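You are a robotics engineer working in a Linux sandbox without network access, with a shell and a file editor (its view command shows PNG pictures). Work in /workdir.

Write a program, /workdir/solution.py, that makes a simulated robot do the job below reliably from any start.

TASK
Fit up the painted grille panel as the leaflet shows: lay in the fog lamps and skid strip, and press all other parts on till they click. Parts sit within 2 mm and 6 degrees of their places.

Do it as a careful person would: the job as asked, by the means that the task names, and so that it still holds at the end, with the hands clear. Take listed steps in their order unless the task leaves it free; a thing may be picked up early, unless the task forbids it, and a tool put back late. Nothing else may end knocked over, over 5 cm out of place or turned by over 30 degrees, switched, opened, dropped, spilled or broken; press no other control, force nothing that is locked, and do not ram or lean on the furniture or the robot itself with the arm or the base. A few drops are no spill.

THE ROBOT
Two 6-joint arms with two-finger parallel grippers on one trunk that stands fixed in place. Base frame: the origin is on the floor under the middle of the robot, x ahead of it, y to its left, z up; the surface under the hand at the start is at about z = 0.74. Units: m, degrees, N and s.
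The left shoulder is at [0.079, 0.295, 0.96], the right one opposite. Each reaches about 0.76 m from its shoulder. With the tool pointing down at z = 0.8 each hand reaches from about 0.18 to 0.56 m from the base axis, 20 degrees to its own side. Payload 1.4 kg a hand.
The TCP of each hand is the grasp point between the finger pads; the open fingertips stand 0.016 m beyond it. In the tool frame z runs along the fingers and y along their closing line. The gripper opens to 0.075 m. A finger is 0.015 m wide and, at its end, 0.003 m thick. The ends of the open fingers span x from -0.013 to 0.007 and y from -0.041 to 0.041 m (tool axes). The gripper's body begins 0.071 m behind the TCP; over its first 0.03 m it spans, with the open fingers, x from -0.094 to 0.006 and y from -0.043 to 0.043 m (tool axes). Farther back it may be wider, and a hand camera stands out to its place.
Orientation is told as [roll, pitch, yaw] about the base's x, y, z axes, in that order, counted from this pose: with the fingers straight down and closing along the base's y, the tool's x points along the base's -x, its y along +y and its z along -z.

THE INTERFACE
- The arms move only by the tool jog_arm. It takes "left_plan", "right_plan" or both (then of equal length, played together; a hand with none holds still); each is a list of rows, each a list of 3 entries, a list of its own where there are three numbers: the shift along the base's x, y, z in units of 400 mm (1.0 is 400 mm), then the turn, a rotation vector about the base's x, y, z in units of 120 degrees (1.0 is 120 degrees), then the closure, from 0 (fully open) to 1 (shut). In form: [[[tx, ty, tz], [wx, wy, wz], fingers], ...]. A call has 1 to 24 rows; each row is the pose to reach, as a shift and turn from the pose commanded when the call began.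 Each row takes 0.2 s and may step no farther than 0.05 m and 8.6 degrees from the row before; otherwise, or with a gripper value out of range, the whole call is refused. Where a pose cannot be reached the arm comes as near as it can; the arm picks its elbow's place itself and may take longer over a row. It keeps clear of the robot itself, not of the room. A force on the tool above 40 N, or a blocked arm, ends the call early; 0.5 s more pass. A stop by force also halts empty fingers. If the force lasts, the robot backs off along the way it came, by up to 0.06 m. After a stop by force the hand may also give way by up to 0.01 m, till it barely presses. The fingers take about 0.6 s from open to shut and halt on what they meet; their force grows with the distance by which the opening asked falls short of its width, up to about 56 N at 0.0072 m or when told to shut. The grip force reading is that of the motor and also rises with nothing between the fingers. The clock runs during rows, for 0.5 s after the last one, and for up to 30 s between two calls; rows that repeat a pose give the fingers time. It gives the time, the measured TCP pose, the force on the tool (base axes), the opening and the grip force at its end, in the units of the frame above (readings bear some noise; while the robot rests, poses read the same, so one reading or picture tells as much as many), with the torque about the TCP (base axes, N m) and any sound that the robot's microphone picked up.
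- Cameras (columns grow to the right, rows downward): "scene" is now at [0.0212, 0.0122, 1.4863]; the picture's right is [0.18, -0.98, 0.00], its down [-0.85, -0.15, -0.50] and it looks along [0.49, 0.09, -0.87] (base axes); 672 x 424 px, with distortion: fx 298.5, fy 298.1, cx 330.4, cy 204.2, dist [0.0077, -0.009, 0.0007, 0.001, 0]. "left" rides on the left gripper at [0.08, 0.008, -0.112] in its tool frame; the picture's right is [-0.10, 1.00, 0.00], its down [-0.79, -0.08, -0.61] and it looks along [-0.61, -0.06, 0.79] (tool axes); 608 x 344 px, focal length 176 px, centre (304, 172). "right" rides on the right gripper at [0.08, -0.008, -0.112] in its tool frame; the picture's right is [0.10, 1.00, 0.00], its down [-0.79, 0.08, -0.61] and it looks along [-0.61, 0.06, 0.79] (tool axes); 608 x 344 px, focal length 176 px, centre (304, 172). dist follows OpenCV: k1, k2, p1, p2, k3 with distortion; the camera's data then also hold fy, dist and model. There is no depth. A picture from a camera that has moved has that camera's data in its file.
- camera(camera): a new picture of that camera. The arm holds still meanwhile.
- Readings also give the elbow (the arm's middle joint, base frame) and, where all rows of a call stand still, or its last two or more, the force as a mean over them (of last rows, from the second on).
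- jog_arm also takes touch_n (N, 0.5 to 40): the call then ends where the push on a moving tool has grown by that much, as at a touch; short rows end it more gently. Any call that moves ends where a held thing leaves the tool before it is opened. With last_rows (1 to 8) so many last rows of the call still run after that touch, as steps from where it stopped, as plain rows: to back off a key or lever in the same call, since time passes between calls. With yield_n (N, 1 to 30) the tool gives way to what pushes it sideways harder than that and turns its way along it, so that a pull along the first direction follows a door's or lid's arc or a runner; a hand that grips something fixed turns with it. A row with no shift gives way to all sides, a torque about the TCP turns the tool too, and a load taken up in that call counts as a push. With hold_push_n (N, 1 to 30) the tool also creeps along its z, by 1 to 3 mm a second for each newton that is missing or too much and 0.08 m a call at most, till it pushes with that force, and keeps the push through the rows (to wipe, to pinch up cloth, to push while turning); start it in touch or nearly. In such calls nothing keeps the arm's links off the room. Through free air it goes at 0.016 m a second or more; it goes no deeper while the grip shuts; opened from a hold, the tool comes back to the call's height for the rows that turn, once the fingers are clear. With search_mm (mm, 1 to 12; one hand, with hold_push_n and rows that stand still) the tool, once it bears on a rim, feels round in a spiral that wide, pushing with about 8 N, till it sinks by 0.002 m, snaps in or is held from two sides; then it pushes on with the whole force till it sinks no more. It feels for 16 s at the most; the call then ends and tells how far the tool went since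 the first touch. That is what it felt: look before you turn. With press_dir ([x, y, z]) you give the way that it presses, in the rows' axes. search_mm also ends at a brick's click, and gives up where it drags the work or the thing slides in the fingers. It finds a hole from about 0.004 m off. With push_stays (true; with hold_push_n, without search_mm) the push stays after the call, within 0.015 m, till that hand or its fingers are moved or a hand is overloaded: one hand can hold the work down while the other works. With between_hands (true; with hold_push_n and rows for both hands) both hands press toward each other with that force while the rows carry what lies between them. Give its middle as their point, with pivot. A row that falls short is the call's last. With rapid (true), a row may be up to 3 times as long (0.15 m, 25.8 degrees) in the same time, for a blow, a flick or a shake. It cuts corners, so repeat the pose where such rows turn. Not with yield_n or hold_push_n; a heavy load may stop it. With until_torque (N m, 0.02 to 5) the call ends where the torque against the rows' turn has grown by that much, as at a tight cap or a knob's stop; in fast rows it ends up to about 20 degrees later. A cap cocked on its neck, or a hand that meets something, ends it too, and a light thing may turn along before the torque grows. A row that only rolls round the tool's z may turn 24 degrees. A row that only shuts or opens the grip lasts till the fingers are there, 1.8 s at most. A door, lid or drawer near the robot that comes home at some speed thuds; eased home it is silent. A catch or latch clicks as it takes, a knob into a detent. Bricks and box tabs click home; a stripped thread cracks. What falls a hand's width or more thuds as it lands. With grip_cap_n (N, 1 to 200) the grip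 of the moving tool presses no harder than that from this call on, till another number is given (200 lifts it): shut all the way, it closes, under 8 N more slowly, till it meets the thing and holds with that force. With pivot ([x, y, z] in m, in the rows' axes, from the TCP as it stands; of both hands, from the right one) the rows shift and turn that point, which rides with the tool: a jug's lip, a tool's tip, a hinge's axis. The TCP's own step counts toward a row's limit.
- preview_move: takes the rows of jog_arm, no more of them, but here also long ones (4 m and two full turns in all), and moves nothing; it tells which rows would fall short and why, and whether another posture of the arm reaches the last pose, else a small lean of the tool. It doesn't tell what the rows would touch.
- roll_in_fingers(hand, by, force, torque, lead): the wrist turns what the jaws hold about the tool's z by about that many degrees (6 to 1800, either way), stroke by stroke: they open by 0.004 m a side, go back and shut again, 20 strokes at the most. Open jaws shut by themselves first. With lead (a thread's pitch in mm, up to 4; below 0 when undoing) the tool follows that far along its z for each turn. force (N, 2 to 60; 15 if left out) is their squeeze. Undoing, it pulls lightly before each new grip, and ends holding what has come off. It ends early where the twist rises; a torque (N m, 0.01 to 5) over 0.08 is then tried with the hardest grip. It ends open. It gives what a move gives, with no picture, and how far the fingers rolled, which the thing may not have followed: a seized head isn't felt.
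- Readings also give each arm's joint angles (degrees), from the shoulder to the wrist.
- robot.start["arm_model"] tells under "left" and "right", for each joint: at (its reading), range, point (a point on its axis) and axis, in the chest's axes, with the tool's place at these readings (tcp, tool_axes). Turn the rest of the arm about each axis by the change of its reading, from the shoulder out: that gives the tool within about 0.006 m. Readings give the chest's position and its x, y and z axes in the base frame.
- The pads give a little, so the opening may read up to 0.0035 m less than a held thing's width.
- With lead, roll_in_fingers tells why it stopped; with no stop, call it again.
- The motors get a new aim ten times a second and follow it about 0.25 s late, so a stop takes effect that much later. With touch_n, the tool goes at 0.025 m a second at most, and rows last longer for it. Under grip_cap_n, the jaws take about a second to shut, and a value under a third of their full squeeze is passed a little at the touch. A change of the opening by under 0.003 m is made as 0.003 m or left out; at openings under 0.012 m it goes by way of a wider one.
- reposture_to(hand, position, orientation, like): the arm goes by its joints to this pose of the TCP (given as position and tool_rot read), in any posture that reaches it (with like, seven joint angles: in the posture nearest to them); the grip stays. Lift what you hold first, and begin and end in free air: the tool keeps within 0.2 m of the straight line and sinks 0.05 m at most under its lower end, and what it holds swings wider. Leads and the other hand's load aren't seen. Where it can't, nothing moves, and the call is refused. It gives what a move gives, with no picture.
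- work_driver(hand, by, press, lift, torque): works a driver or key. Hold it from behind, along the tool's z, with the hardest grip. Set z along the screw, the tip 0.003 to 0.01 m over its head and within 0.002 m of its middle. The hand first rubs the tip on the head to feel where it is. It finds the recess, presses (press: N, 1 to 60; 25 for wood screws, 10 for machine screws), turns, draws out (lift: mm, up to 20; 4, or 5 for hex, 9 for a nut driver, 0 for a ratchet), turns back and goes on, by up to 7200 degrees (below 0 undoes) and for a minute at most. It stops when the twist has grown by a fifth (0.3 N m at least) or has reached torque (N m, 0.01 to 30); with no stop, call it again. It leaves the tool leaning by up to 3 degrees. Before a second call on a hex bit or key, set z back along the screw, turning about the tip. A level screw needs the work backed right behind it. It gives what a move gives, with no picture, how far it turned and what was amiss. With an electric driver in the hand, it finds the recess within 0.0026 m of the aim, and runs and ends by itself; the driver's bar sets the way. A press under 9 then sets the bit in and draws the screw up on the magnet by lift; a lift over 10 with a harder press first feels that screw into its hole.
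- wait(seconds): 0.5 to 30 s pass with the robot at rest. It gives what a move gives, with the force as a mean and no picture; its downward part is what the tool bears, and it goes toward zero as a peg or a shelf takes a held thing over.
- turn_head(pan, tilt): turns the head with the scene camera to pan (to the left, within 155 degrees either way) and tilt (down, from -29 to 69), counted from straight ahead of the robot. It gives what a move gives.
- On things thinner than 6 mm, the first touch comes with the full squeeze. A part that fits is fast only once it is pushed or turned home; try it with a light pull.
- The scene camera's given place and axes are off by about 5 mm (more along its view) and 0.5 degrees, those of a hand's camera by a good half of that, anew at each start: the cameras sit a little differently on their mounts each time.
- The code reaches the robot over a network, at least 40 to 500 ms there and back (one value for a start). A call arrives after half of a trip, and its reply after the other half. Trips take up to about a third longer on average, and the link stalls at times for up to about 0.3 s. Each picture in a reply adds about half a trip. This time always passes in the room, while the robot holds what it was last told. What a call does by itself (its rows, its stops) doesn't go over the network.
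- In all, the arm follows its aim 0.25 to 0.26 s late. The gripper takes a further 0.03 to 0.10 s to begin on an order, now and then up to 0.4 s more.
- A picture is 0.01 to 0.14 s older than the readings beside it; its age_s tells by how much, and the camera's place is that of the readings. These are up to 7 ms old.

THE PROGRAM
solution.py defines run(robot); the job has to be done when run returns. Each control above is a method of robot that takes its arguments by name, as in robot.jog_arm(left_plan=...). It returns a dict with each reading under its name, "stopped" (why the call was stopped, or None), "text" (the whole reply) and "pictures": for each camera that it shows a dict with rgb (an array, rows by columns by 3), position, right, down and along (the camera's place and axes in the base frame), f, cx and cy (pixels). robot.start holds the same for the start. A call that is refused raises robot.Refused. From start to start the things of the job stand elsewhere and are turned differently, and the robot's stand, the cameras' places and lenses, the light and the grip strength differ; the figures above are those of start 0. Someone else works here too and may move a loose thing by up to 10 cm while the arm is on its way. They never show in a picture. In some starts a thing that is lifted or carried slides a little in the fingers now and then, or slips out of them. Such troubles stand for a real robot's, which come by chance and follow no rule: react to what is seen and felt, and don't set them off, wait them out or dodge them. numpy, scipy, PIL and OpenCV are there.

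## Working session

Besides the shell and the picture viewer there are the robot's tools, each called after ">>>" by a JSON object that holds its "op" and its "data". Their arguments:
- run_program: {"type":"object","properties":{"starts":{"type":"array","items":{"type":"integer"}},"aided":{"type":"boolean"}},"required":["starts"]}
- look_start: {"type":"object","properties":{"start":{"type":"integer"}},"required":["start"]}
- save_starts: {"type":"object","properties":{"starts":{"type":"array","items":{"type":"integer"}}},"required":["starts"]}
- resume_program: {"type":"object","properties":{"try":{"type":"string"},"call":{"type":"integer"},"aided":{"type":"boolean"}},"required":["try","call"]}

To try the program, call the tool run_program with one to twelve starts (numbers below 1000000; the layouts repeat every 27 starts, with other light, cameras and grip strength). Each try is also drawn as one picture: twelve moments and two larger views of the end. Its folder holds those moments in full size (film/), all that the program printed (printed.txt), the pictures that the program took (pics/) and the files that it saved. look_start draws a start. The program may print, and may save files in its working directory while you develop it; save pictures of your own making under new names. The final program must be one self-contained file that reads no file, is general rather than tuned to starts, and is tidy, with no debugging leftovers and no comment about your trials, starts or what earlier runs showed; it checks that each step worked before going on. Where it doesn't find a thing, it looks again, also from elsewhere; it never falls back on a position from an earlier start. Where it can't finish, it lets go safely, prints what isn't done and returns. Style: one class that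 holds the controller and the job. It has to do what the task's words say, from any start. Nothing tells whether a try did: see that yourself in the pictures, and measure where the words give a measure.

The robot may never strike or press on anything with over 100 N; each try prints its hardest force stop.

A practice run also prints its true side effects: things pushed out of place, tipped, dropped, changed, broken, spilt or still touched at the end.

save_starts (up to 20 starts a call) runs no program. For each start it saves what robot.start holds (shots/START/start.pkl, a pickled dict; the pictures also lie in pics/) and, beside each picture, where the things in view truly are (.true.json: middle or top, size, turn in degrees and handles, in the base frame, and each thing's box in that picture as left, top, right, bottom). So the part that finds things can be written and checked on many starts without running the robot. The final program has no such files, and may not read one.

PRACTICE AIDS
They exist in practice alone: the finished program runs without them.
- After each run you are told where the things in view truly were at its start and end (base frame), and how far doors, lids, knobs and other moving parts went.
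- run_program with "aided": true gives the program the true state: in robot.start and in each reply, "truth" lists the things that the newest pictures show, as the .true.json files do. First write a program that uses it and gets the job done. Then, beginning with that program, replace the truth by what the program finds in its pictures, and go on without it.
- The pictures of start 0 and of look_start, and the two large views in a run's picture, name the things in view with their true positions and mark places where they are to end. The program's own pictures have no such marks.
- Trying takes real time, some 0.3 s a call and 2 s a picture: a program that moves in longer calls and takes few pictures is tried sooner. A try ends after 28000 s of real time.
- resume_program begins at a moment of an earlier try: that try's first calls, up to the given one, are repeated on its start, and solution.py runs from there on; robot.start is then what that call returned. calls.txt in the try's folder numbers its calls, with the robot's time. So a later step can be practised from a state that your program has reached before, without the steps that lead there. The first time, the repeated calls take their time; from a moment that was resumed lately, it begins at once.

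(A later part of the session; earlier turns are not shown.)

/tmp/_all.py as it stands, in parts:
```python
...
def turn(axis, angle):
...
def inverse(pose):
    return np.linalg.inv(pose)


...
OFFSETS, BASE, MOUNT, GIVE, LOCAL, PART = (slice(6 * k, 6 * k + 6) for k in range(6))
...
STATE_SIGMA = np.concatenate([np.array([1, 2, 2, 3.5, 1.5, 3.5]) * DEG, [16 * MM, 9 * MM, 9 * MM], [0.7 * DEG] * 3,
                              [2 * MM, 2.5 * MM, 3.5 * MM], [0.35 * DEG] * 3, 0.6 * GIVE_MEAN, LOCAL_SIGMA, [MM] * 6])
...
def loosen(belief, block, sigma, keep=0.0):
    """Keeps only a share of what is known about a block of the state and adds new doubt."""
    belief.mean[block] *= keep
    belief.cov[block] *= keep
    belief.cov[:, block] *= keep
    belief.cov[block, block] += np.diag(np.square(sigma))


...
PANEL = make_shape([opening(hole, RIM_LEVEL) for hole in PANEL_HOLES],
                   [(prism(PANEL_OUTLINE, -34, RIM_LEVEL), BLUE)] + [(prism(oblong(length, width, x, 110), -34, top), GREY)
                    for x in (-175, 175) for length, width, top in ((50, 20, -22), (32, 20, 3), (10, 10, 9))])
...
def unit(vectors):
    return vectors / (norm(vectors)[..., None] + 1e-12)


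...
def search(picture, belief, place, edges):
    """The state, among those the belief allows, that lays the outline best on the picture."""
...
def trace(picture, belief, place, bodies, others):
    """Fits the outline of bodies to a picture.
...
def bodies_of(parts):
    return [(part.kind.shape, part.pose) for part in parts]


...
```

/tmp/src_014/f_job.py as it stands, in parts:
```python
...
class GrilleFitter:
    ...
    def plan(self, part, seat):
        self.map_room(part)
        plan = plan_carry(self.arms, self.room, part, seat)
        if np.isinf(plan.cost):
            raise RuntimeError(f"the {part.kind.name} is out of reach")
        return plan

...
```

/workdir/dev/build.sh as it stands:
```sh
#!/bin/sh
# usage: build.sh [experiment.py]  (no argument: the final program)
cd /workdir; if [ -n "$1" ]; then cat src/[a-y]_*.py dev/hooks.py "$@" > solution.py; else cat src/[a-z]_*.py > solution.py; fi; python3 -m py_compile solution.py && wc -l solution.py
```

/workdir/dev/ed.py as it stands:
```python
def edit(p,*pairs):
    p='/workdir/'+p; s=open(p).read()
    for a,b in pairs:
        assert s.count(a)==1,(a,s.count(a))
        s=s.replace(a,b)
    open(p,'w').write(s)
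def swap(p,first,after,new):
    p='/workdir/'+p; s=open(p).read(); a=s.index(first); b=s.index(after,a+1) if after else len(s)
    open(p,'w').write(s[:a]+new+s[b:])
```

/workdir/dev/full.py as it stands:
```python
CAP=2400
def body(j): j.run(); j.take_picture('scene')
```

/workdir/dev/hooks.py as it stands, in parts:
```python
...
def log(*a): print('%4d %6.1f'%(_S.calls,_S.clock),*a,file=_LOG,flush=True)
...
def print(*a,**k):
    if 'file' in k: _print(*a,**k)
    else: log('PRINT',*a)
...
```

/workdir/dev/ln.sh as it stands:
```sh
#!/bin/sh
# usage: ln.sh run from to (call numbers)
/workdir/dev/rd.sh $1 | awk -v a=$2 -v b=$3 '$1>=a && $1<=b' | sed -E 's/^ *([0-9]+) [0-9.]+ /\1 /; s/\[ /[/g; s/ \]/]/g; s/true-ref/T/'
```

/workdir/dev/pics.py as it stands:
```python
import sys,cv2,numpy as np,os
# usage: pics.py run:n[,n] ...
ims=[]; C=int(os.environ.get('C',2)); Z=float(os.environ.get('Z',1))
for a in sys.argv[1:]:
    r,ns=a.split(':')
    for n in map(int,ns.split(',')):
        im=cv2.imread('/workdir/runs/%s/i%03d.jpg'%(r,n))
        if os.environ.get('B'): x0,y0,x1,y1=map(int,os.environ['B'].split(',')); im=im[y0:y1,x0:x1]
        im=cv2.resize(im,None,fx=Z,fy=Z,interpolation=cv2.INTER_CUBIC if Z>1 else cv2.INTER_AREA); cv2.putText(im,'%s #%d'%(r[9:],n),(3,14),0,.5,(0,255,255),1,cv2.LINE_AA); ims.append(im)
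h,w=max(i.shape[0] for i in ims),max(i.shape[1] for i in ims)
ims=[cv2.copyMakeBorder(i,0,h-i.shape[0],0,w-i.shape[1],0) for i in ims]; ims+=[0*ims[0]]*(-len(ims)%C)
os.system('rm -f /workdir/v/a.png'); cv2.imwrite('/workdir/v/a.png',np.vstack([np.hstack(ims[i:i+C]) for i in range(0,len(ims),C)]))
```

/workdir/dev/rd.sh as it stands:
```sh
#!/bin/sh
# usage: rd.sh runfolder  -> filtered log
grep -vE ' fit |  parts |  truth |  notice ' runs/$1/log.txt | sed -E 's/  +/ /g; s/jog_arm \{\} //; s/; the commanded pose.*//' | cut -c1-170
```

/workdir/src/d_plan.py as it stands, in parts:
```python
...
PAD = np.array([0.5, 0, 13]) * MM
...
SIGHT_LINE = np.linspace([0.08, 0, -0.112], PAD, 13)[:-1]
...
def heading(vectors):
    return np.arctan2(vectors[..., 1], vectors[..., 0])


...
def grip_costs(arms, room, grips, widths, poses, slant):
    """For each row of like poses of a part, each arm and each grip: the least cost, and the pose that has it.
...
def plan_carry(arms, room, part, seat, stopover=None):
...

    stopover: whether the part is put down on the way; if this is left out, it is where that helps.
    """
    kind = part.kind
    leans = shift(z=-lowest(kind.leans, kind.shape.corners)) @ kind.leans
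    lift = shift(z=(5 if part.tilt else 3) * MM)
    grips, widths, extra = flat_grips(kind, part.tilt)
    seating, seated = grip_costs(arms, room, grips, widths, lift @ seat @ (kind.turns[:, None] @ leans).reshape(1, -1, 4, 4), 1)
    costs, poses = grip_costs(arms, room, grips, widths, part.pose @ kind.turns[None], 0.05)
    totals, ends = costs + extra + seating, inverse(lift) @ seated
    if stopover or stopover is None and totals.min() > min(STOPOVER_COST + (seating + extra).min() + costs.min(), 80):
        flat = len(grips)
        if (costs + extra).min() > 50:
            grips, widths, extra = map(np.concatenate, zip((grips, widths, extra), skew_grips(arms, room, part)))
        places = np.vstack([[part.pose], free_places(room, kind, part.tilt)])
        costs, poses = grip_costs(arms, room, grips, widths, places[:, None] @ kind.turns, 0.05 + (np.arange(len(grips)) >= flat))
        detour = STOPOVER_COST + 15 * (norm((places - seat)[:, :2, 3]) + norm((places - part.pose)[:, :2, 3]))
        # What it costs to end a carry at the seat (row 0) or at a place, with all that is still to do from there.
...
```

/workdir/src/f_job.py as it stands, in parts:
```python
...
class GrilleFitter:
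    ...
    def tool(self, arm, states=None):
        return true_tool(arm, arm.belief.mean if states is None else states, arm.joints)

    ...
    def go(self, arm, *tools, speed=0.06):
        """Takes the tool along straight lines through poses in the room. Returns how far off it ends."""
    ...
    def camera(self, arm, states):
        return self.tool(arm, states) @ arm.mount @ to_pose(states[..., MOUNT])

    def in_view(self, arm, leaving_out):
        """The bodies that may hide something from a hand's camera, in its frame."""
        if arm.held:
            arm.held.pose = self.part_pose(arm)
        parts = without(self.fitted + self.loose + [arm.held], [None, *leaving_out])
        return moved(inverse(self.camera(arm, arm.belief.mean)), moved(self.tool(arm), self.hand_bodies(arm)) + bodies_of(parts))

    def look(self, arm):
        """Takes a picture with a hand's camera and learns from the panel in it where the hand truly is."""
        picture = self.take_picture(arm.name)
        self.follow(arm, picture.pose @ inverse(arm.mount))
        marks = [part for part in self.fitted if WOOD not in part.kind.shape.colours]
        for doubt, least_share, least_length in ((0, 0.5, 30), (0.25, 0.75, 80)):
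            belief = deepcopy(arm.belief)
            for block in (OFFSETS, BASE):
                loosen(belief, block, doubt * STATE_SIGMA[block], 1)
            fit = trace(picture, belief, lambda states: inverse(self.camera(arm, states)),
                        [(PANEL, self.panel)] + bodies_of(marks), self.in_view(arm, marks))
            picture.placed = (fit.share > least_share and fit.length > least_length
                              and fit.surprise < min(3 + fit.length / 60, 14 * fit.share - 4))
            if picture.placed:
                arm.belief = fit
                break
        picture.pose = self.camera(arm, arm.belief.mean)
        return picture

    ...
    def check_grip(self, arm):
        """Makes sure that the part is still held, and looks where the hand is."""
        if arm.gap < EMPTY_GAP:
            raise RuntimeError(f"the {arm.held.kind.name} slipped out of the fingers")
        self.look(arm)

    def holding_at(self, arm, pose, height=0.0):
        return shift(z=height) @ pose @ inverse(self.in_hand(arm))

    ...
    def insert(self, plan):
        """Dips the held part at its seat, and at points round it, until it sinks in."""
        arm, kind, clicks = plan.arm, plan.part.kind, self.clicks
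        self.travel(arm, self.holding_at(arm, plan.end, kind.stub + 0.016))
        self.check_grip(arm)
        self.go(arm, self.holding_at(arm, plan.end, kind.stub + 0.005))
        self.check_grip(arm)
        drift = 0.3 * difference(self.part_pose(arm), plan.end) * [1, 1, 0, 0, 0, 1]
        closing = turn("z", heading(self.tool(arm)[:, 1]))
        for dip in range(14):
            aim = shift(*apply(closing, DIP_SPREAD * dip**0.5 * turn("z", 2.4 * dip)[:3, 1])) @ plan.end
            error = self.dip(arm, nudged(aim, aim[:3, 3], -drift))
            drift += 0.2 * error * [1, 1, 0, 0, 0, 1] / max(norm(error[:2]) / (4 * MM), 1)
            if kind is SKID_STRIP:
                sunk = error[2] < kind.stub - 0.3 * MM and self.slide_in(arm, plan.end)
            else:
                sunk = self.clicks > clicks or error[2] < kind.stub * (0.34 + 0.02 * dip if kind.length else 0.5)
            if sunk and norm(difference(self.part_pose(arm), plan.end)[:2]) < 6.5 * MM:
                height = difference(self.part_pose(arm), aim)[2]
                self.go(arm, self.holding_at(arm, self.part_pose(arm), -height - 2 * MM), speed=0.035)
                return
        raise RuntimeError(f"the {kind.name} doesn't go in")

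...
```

View /workdir/v/a.png

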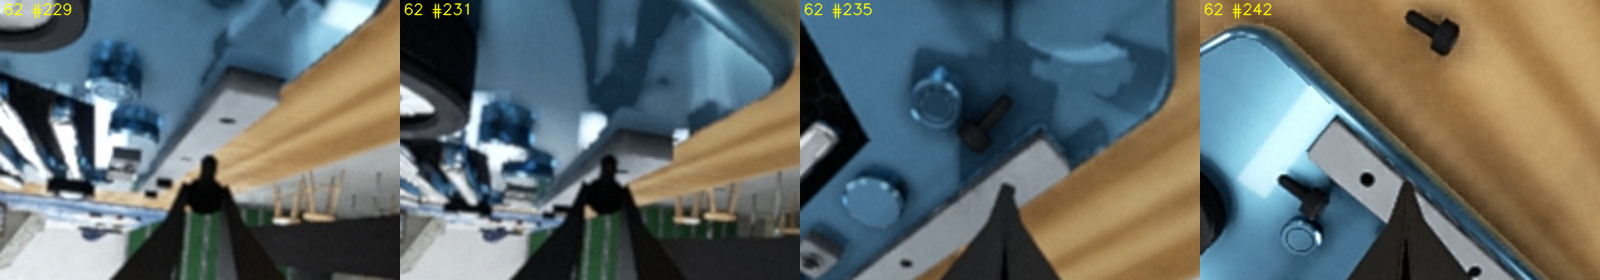

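```bash
cd /workdir; grep "#\(19[0-9]\|2[012][0-9]\) fit" runs/020_start62/log.txt | sed -E 's/^ *[0-9]+ +[0-9.]+ +//; s/ fit / /; s/share 0//; s/len //; s/surprise //; s/push //; s/panel /p/' | tr '\n' ';'; echo; dev/ln.sh 020_start62 818 856 | cut -c1-150;  dev/ln.sh 020_start62 735 817 | grep " at \[" | awk 'NR%4==0' | cut -c1-70; cat dev/seefit.py | head -12 | cut -c1-200
```

```text
#190 p.72 250 2.0;#191 p.72 242 2.4;#192 p.73 250 1.8;#193 p.73 249 1.3;#194 p.71 201 3.9;#195 p.69 203 1.7;#196 p.70 199 1.6;#197 p.74 200 2.4;#198 p.73 199 2.6;#199 p.72 160 3.4;#200 p.21 55 1.4;#200 p.72 224 4.5;#201 p.56 248 6.0;#201 p.62 274 2.8;#202 p.25 74 5.2;#202 p.72 251 3.9;#202 rivet share 1.00 26 1.5;#203 p.25 59 3.2;#203 p.76 208 3.6;#203 rivet .31 9 3.6;#204 p.82 203 5.1;#204 rivet .46 10 2.9;#205 p.66 248 6.6;#205 p.76 279 3.2;#206 p.73 240 1.4;#207 p.74 223 3.0;#208 p.73 237 2.6;#209 p.76 191 4.0;#210 p.73 168 2.6;#211 p.78 201 1.8;#212 p.79 182 2.0;#213 p.74 176 1.4;#214 p.77 183 1.6;#215 p.78 180 2.1;#216 p.79 189 1.4;#217 p.77 178 1.5;#218 p.74 168 2.7;#219 p.78 185 1.5;#220 p.78 175 2.0;#221 p.35 110 7.1;#221 p.71 227 4.1;#222 p.84 196 3.4;#223 p.42 69 5.9;#223 p.57 95 2.9;#223 rivet .68 17 2.6;#224 p.20 33 2.5;#224 p.79 125 4.0;#224 rivet .52 15 3.7;#225 p.28 5 1.4;#225 p.93 6 2.8;#226 p.81 212 6.0;#226 rivet .68 17 1.9;#227 p.74 142 4.7;#227 rivet .47 13 2.3;#228 p.74 133 4.1;#228 rivet .31 7 3.8;#229 p.27 71 3.5;#229 p.62 170 4.1;
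821 #221 at [-48.3 -247.5 -3.7 13. 74.1 -17.] Fz 1 
828 PLAN rivet right cost 19 at [395.8 -325.4] [0 31 26] -> [0 -44 122] w16 seat #222 
831 sight #223 [-14.7 -7.5 21.5 -7.9 0. 13.6] 
834 felt 3.7 True
835 sight #224 [-5.4 -3.8 -0.3 -1. -1. 1.6] 
840 F [-3.9, -0.6, 6.2] w 0.0314 stopped in row 1 (right hand): the force on the tool passed its limit at 40 N (the readings are from after the stop)
840 PRINT Trouble: the right arm was held up (stopped in row 1 (right hand): the force on the tool passed its limit at 40 N (the readings are from aft
844 PLAN rivet right cost 45 at [388.7 -317.7] [0 27 11] -> [0 -48 107] w16 seat #225 
847 sight #226 [-11.6 -6. 21.6 -0.3 0.9 -0.2] 
849 felt 4.1 True
850 sight #227 [0.4 -0.6 -0.4 -0.3 -0.3 1.8] 
854 picked #228 gap 14.6 grip [-0.1 0. 0.5 0. -0.2 0.] 
742 #190 at [2.7 2.9 25.5 0.7 -2.5 0.2] Fz 10 
750 #194 at [-9.8 0.1 16.3 0.9 -1.1 0.8] Fz 6 
758 #198 at [-10. -2. 14. 0.6 -0.9 0.9] Fz 5 
787 #205 at [10.6 -8.8 36.5 1.3 -0.6 -1.4] Fz 1 
795 #209 at [-2.5 3. 12.9 0.6 -0.9 0.3] Fz 8 
803 #213 at [-3.2 -0.8 10. 0.2 -0.4 0.4] Fz 2 
811 #217 at [-5.3 -2.4 9.9 0.3 -0.5 -0.] Fz 3 
exec(open('/workdir/dev/lib.py').read())
# usage: seefit.py run:n[,n..] ... -> each part fit in those pictures
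ims=[]; half=int(os.environ.get('H',36)); cols=int(os.environ.get('C',4)); size=int(os.environ.get('S',300))
for a in sys.argv[1:]:
    r,ns=a.split(':'); R=Rec(r)
    for n in map(int,ns.split(',')):
        p=R.pic(n); F=[f for f in R.fits if f['n']==n and f['name']!='panel']
        if os.environ.get('LAST'): F=F[-1:]
        for f in F: ims.append(crop(p,f,[asfit(p,f)],half,size,'%s #%d %.2f'%(r[9:],n,f['share'])))
save('a',grid(ims,cols))
```

```bash
cd /workdir; dev/ln.sh 020_start62 728 762 | grep " at \[" | sed -E 's/^[0-9]+ //; s/ at//' | tr '\n' ';'; echo; cat > /tmp/t.py <<'EOF'
import glob,re,collections
c=collections.Counter(); L=[]
for f in sorted(glob.glob('/workdir/runs/0[12][7890]_*/log.txt')):
    fits=collections.defaultdict(list); ats=[]
    for l in open(f):
        m=re.search(r'#(\d+) fit panel share (\S+) len (\d+) surprise (\S+)',l)
        if m: fits[int(m[1])].append(tuple(map(float,m.groups()[1:])))
        if ' PLAN ' in l: ats=[]; nm=l.split()[3]
        m=re.search(r'#(\d+) at ',l)
        if m: ats.append(int(m[1]))
        if ' inserted' in l or "go in" in l:
            def ok(n):
                F=fits[n]; s,ln,su=F[-1]
                return len(F)==1 or (s>.75 and ln>80 and su<min(3+ln/60,14*s-4))
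            k=(ok(ats[0]),ok(ats[1]),'inserted' in l); c[k]+=1
            if not k[0] and not k[1]: L.append((f[14:25],nm,ats[0],len(ats)-2,k[2],fits[ats[0]],fits[ats[1]]))
print(c)
for x in L: print(*x)
EOF
python3 /tmp/t.py | tr -d "(),'" | cut -c1-130;  C=3 Z=0.8 python3 dev/pics.py 020_start62:186,190,198
```

```text
#184 [11.6 -10.9 36.3 1.2 -0. -1.5] Fz 1 ;#185 [2.1 -0.9 25.6 0.4 -0. -0.2] Fz 0 ;#186 [3.4 0.4 10.4 0.3 -1. -0.5] Fz 1 ;#187 [3.1 0.6 11.4 0.2 -1.3 0.] Fz 1 ;#188 [3.4 0.6 12.5 0.3 -1.6 -0.2] Fz 0 ;#189 [1.7 -0. 25.3 0.3 -2.8 -0.2] Fz 10 ;#190 [2.7 2.9 25.5 0.7 -2.5 0.2] Fz 10 ;#191 [1.1 3.3 25.6 1. -3.1 -0.] Fz 7 ;#192 [0.4 4.3 25.6 1.2 -2.6 0.3] Fz 9 ;#193 [0.4 2.5 25.5 1.2 -2.6 0.2] Fz 10 ;#194 [-9.8 0.1 16.3 0.9 -1.1 0.8] Fz 6 ;#195 [-9. -0.8 16.1 0.4 -0.7 1.] Fz 8 ;#196 [-9.8 -2. 16.1 0.8 -1.2 0.6] Fz 6 ;#197 [-13. -4.6 13.8 -0.1 -0.8 1.] Fz 6 ;#198 [-10. -2. 14. 0.6 -0.9 0.9] Fz 5 ;#199 [-19.9 -5.7 5.5 0. 0.3 0.7] Fz 1 ;
Counter{True True True: 611 True True False: 25 False True False: 1 False False True: 1}
020_start62 rivet 229 4 True [0.27 71.0 3.5 0.62 170.0 4.1] [0.29 64.0 4.9 0.56 128.0 4.0]
```

View /workdir/v/a.png

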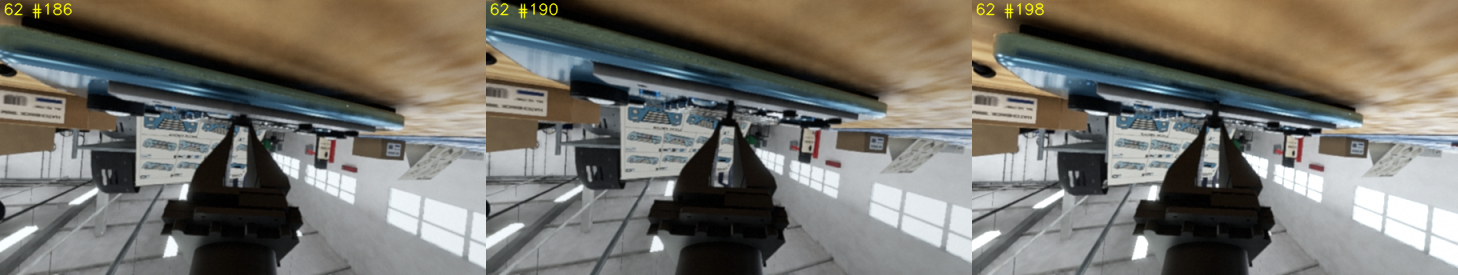

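```bash
cd /workdir; cat > /tmp/t.py <<'EOF'
import glob,re,collections,numpy as np
D=collections.defaultdict(list)
for f in sorted(glob.glob('/workdir/runs/0[12][7890]_*/log.txt')):
    for l in open(f):
        if ' PLAN ' in l:
            ats=[]; nm=l.split()[3]; p=int(re.search(r'-> \[ *\S+ +(\S+)',l)[1])
        m=re.search(r'#(\d+) at \[(.*?)\]',l)
        if m: ats.append(np.array(m[2].split(),float))
        if (' inserted' in l or "go in" in l) and nm not in('strip',): D[nm=='rivet',int(np.floor(p/4)*4) if nm=='rivet' else int(np.floor(p/12)*12)].append((len(ats)-2,'inserted' in l,np.hypot(*ats[0][:2])))
for k in sorted(D): a=np.array(D[k]); print(k,len(a),'dips %.1f fails %d first-look jump %.1f'%(a[:,0].mean(),(a[:,1]==0).sum(),a[:,2].mean()))
EOF
python3 /tmp/t.py
```

```text
(False, -60) 31 dips 3.9 fails 4 first-look jump 1.7
(False, -48) 33 dips 1.7 fails 0 first-look jump 4.8
(False, -36) 117 dips 2.5 fails 5 first-look jump 2.7
(False, -24) 78 dips 3.3 fails 9 first-look jump 2.0
(False, -12) 40 dips 1.9 fails 2 first-look jump 2.0
(False, 0) 169 dips 1.5 fails 1 first-look jump 1.8
(False, 12) 34 dips 1.4 fails 0 first-look jump 2.7
(False, 24) 12 dips 1.7 fails 0 first-look jump 3.7
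(False, 36) 2 dips 6.0 fails 0 first-look jump 3.1
(True, -56) 1 dips 1.0 fails 0 first-look jump 0.7
(True, -52) 8 dips 2.6 fails 1 first-look jump 3.7
(True, -48) 4 dips 5.0 fails 1 first-look jump 4.3
(True, -44) 3 dips 6.0 fails 1 first-look jump 2.6
(True, -40) 6 dips 1.2 fails 0 first-look jump 1.3
(True, -36) 8 dips 1.0 fails 0 first-look jump 1.9
(True, 32) 1 dips 1.0 fails 0 first-look jump 1.0
(True, 36) 50 dips 2.0 fails 2 first-look jump 2.0
(True, 40) 9 dips 1.0 fails 0 first-look jump 1.5
(True, 44) 2 dips 1.0 fails 0 first-look jump 1.2
(True, 48) 5 dips 1.0 fails 0 first-look jump 1.7
```

```bash
cd /workdir; cat > /tmp/e.py <<'EOF'
exec(open('/workdir/dev/ed.py').read())
edit('src/d_plan.py',
('''    costs, poses = grip_costs(arms, room, grips, widths, part.pose @ kind.turns[None], 0.05)
''','''    seating += 250 * np.maximum(0.3 - (seated @ grips)[..., 2, :3] @ unit(SIGHT_LINE[0] - PAD), 0)  # the panel seen edge-on
    costs, poses = grip_costs(arms, room, grips, widths, part.pose @ kind.turns[None], 0.05)
'''))
swap('src/f_job.py','        for doubt, least_share, least_length in','        picture.pose = self.camera(arm, arm.belief.mean)','''        least_share = 0.5
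        for doubt, least_length in ((0, 30), (0.25, 90)):
            belief = deepcopy(arm.belief)
            for block in (OFFSETS, BASE):
                loosen(belief, block, doubt * STATE_SIGMA[block], 1)
            fit = trace(picture, belief, lambda states: inverse(self.camera(arm, states)),
                        [(PANEL, self.panel)] + bodies_of(marks), self.in_view(arm, marks))
            picture.placed = (fit.share > least_share and fit.length > least_length
                              and fit.surprise < min(3 + fit.length / 60, 14 * fit.share - 4))
            if picture.placed:
                arm.belief = fit
                break
            least_share = np.clip(fit.share + 0.25, 0.6, 0.75)
''')
edit('src/f_job.py',
('''        """Makes sure that the part is still held, and looks where the hand is."""''','''        """Makes sure that the part is still held, and looks where the hand is. Returns whether the panel was seen."""'''),
('''slipped out of the fingers")
        self.look(arm)
''','''slipped out of the fingers")
        return self.look(arm).placed
'''),
('''        self.go(arm, self.holding_at(arm, plan.end, kind.stub + 0.005))
        self.check_grip(arm)
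''','''        self.go(arm, self.holding_at(arm, plan.end, kind.stub + 0.005))
        if not self.check_grip(arm):
            raise RuntimeError(f"the seat of the {kind.name} isn't in sight")
'''),
('''        closing = turn("z", heading(self.tool(arm)[:, 1]))
        for dip in range(14):
''','''        closing, unloaded = turn("z", heading(self.tool(arm)[:, 1])), arm.belief
        for dip in range(14):
            arm.belief = deepcopy(unloaded)
'''))
EOF
python3 /tmp/e.py; timeout 200 python3 dev/slips.py 017 018 019 020 021 | cut -c1-170 | tail -14
```

```text
017_start11 strip  w24 pick 17 dt 3.1 calls 1 row 13 [0.568, -0.196, 0.746] t0
017_start24 s4  w12 pick 1 dt 1.5 calls 1 row 5 [0.264, 0.249, 0.747] t0
017_start25 s3  w12 pick 2 dt 1.5 calls 1 row 5 [0.306, -0.276, 0.747] t0
017_start25 strip  w24 pick 20 dt 3.0 calls 1 row 10 [0.431, -0.577, 0.746] t0
018_start22 s4  w12 pick 1 dt 24.6 calls 12 row 8 [0.641, -0.086, 0.772] t0
020_start63 radar  w42 pick 1 dt 2.1 calls 1 row 5 [0.758, -0.235, 0.751] t60
020_start63 fog  w48 pick 7 dt 2.2 calls 1 row 5 [0.584, 0.201, 0.776] t0 [0.595, 0.414, 0.758] t0
020_start76 s4  w12 pick 1 dt 2.7 calls 1 row 11 [0.438, 0.013, 0.747] t0
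020_start78 fog  w48 pick 7 dt 1.4 calls 1 row 4 [0.483, 0.322, 0.776] t0 [0.331, 0.61, 0.758] t0
021_start68 s2  w12 pick 3 dt 2.4 calls 1 row 8 [0.369, -0.116, 0.747] t0
830 picks
```

```bash
cd /workdir
dev/build.sh dev/full.py; python3 -c "print([162+k for k in (3,9,22,26,0,11,8,16,12,18,21,23)])"
```

```text
1770 solution.py
[165, 171, 184, 188, 162, 173, 170, 178, 174, 180, 183, 185]
```

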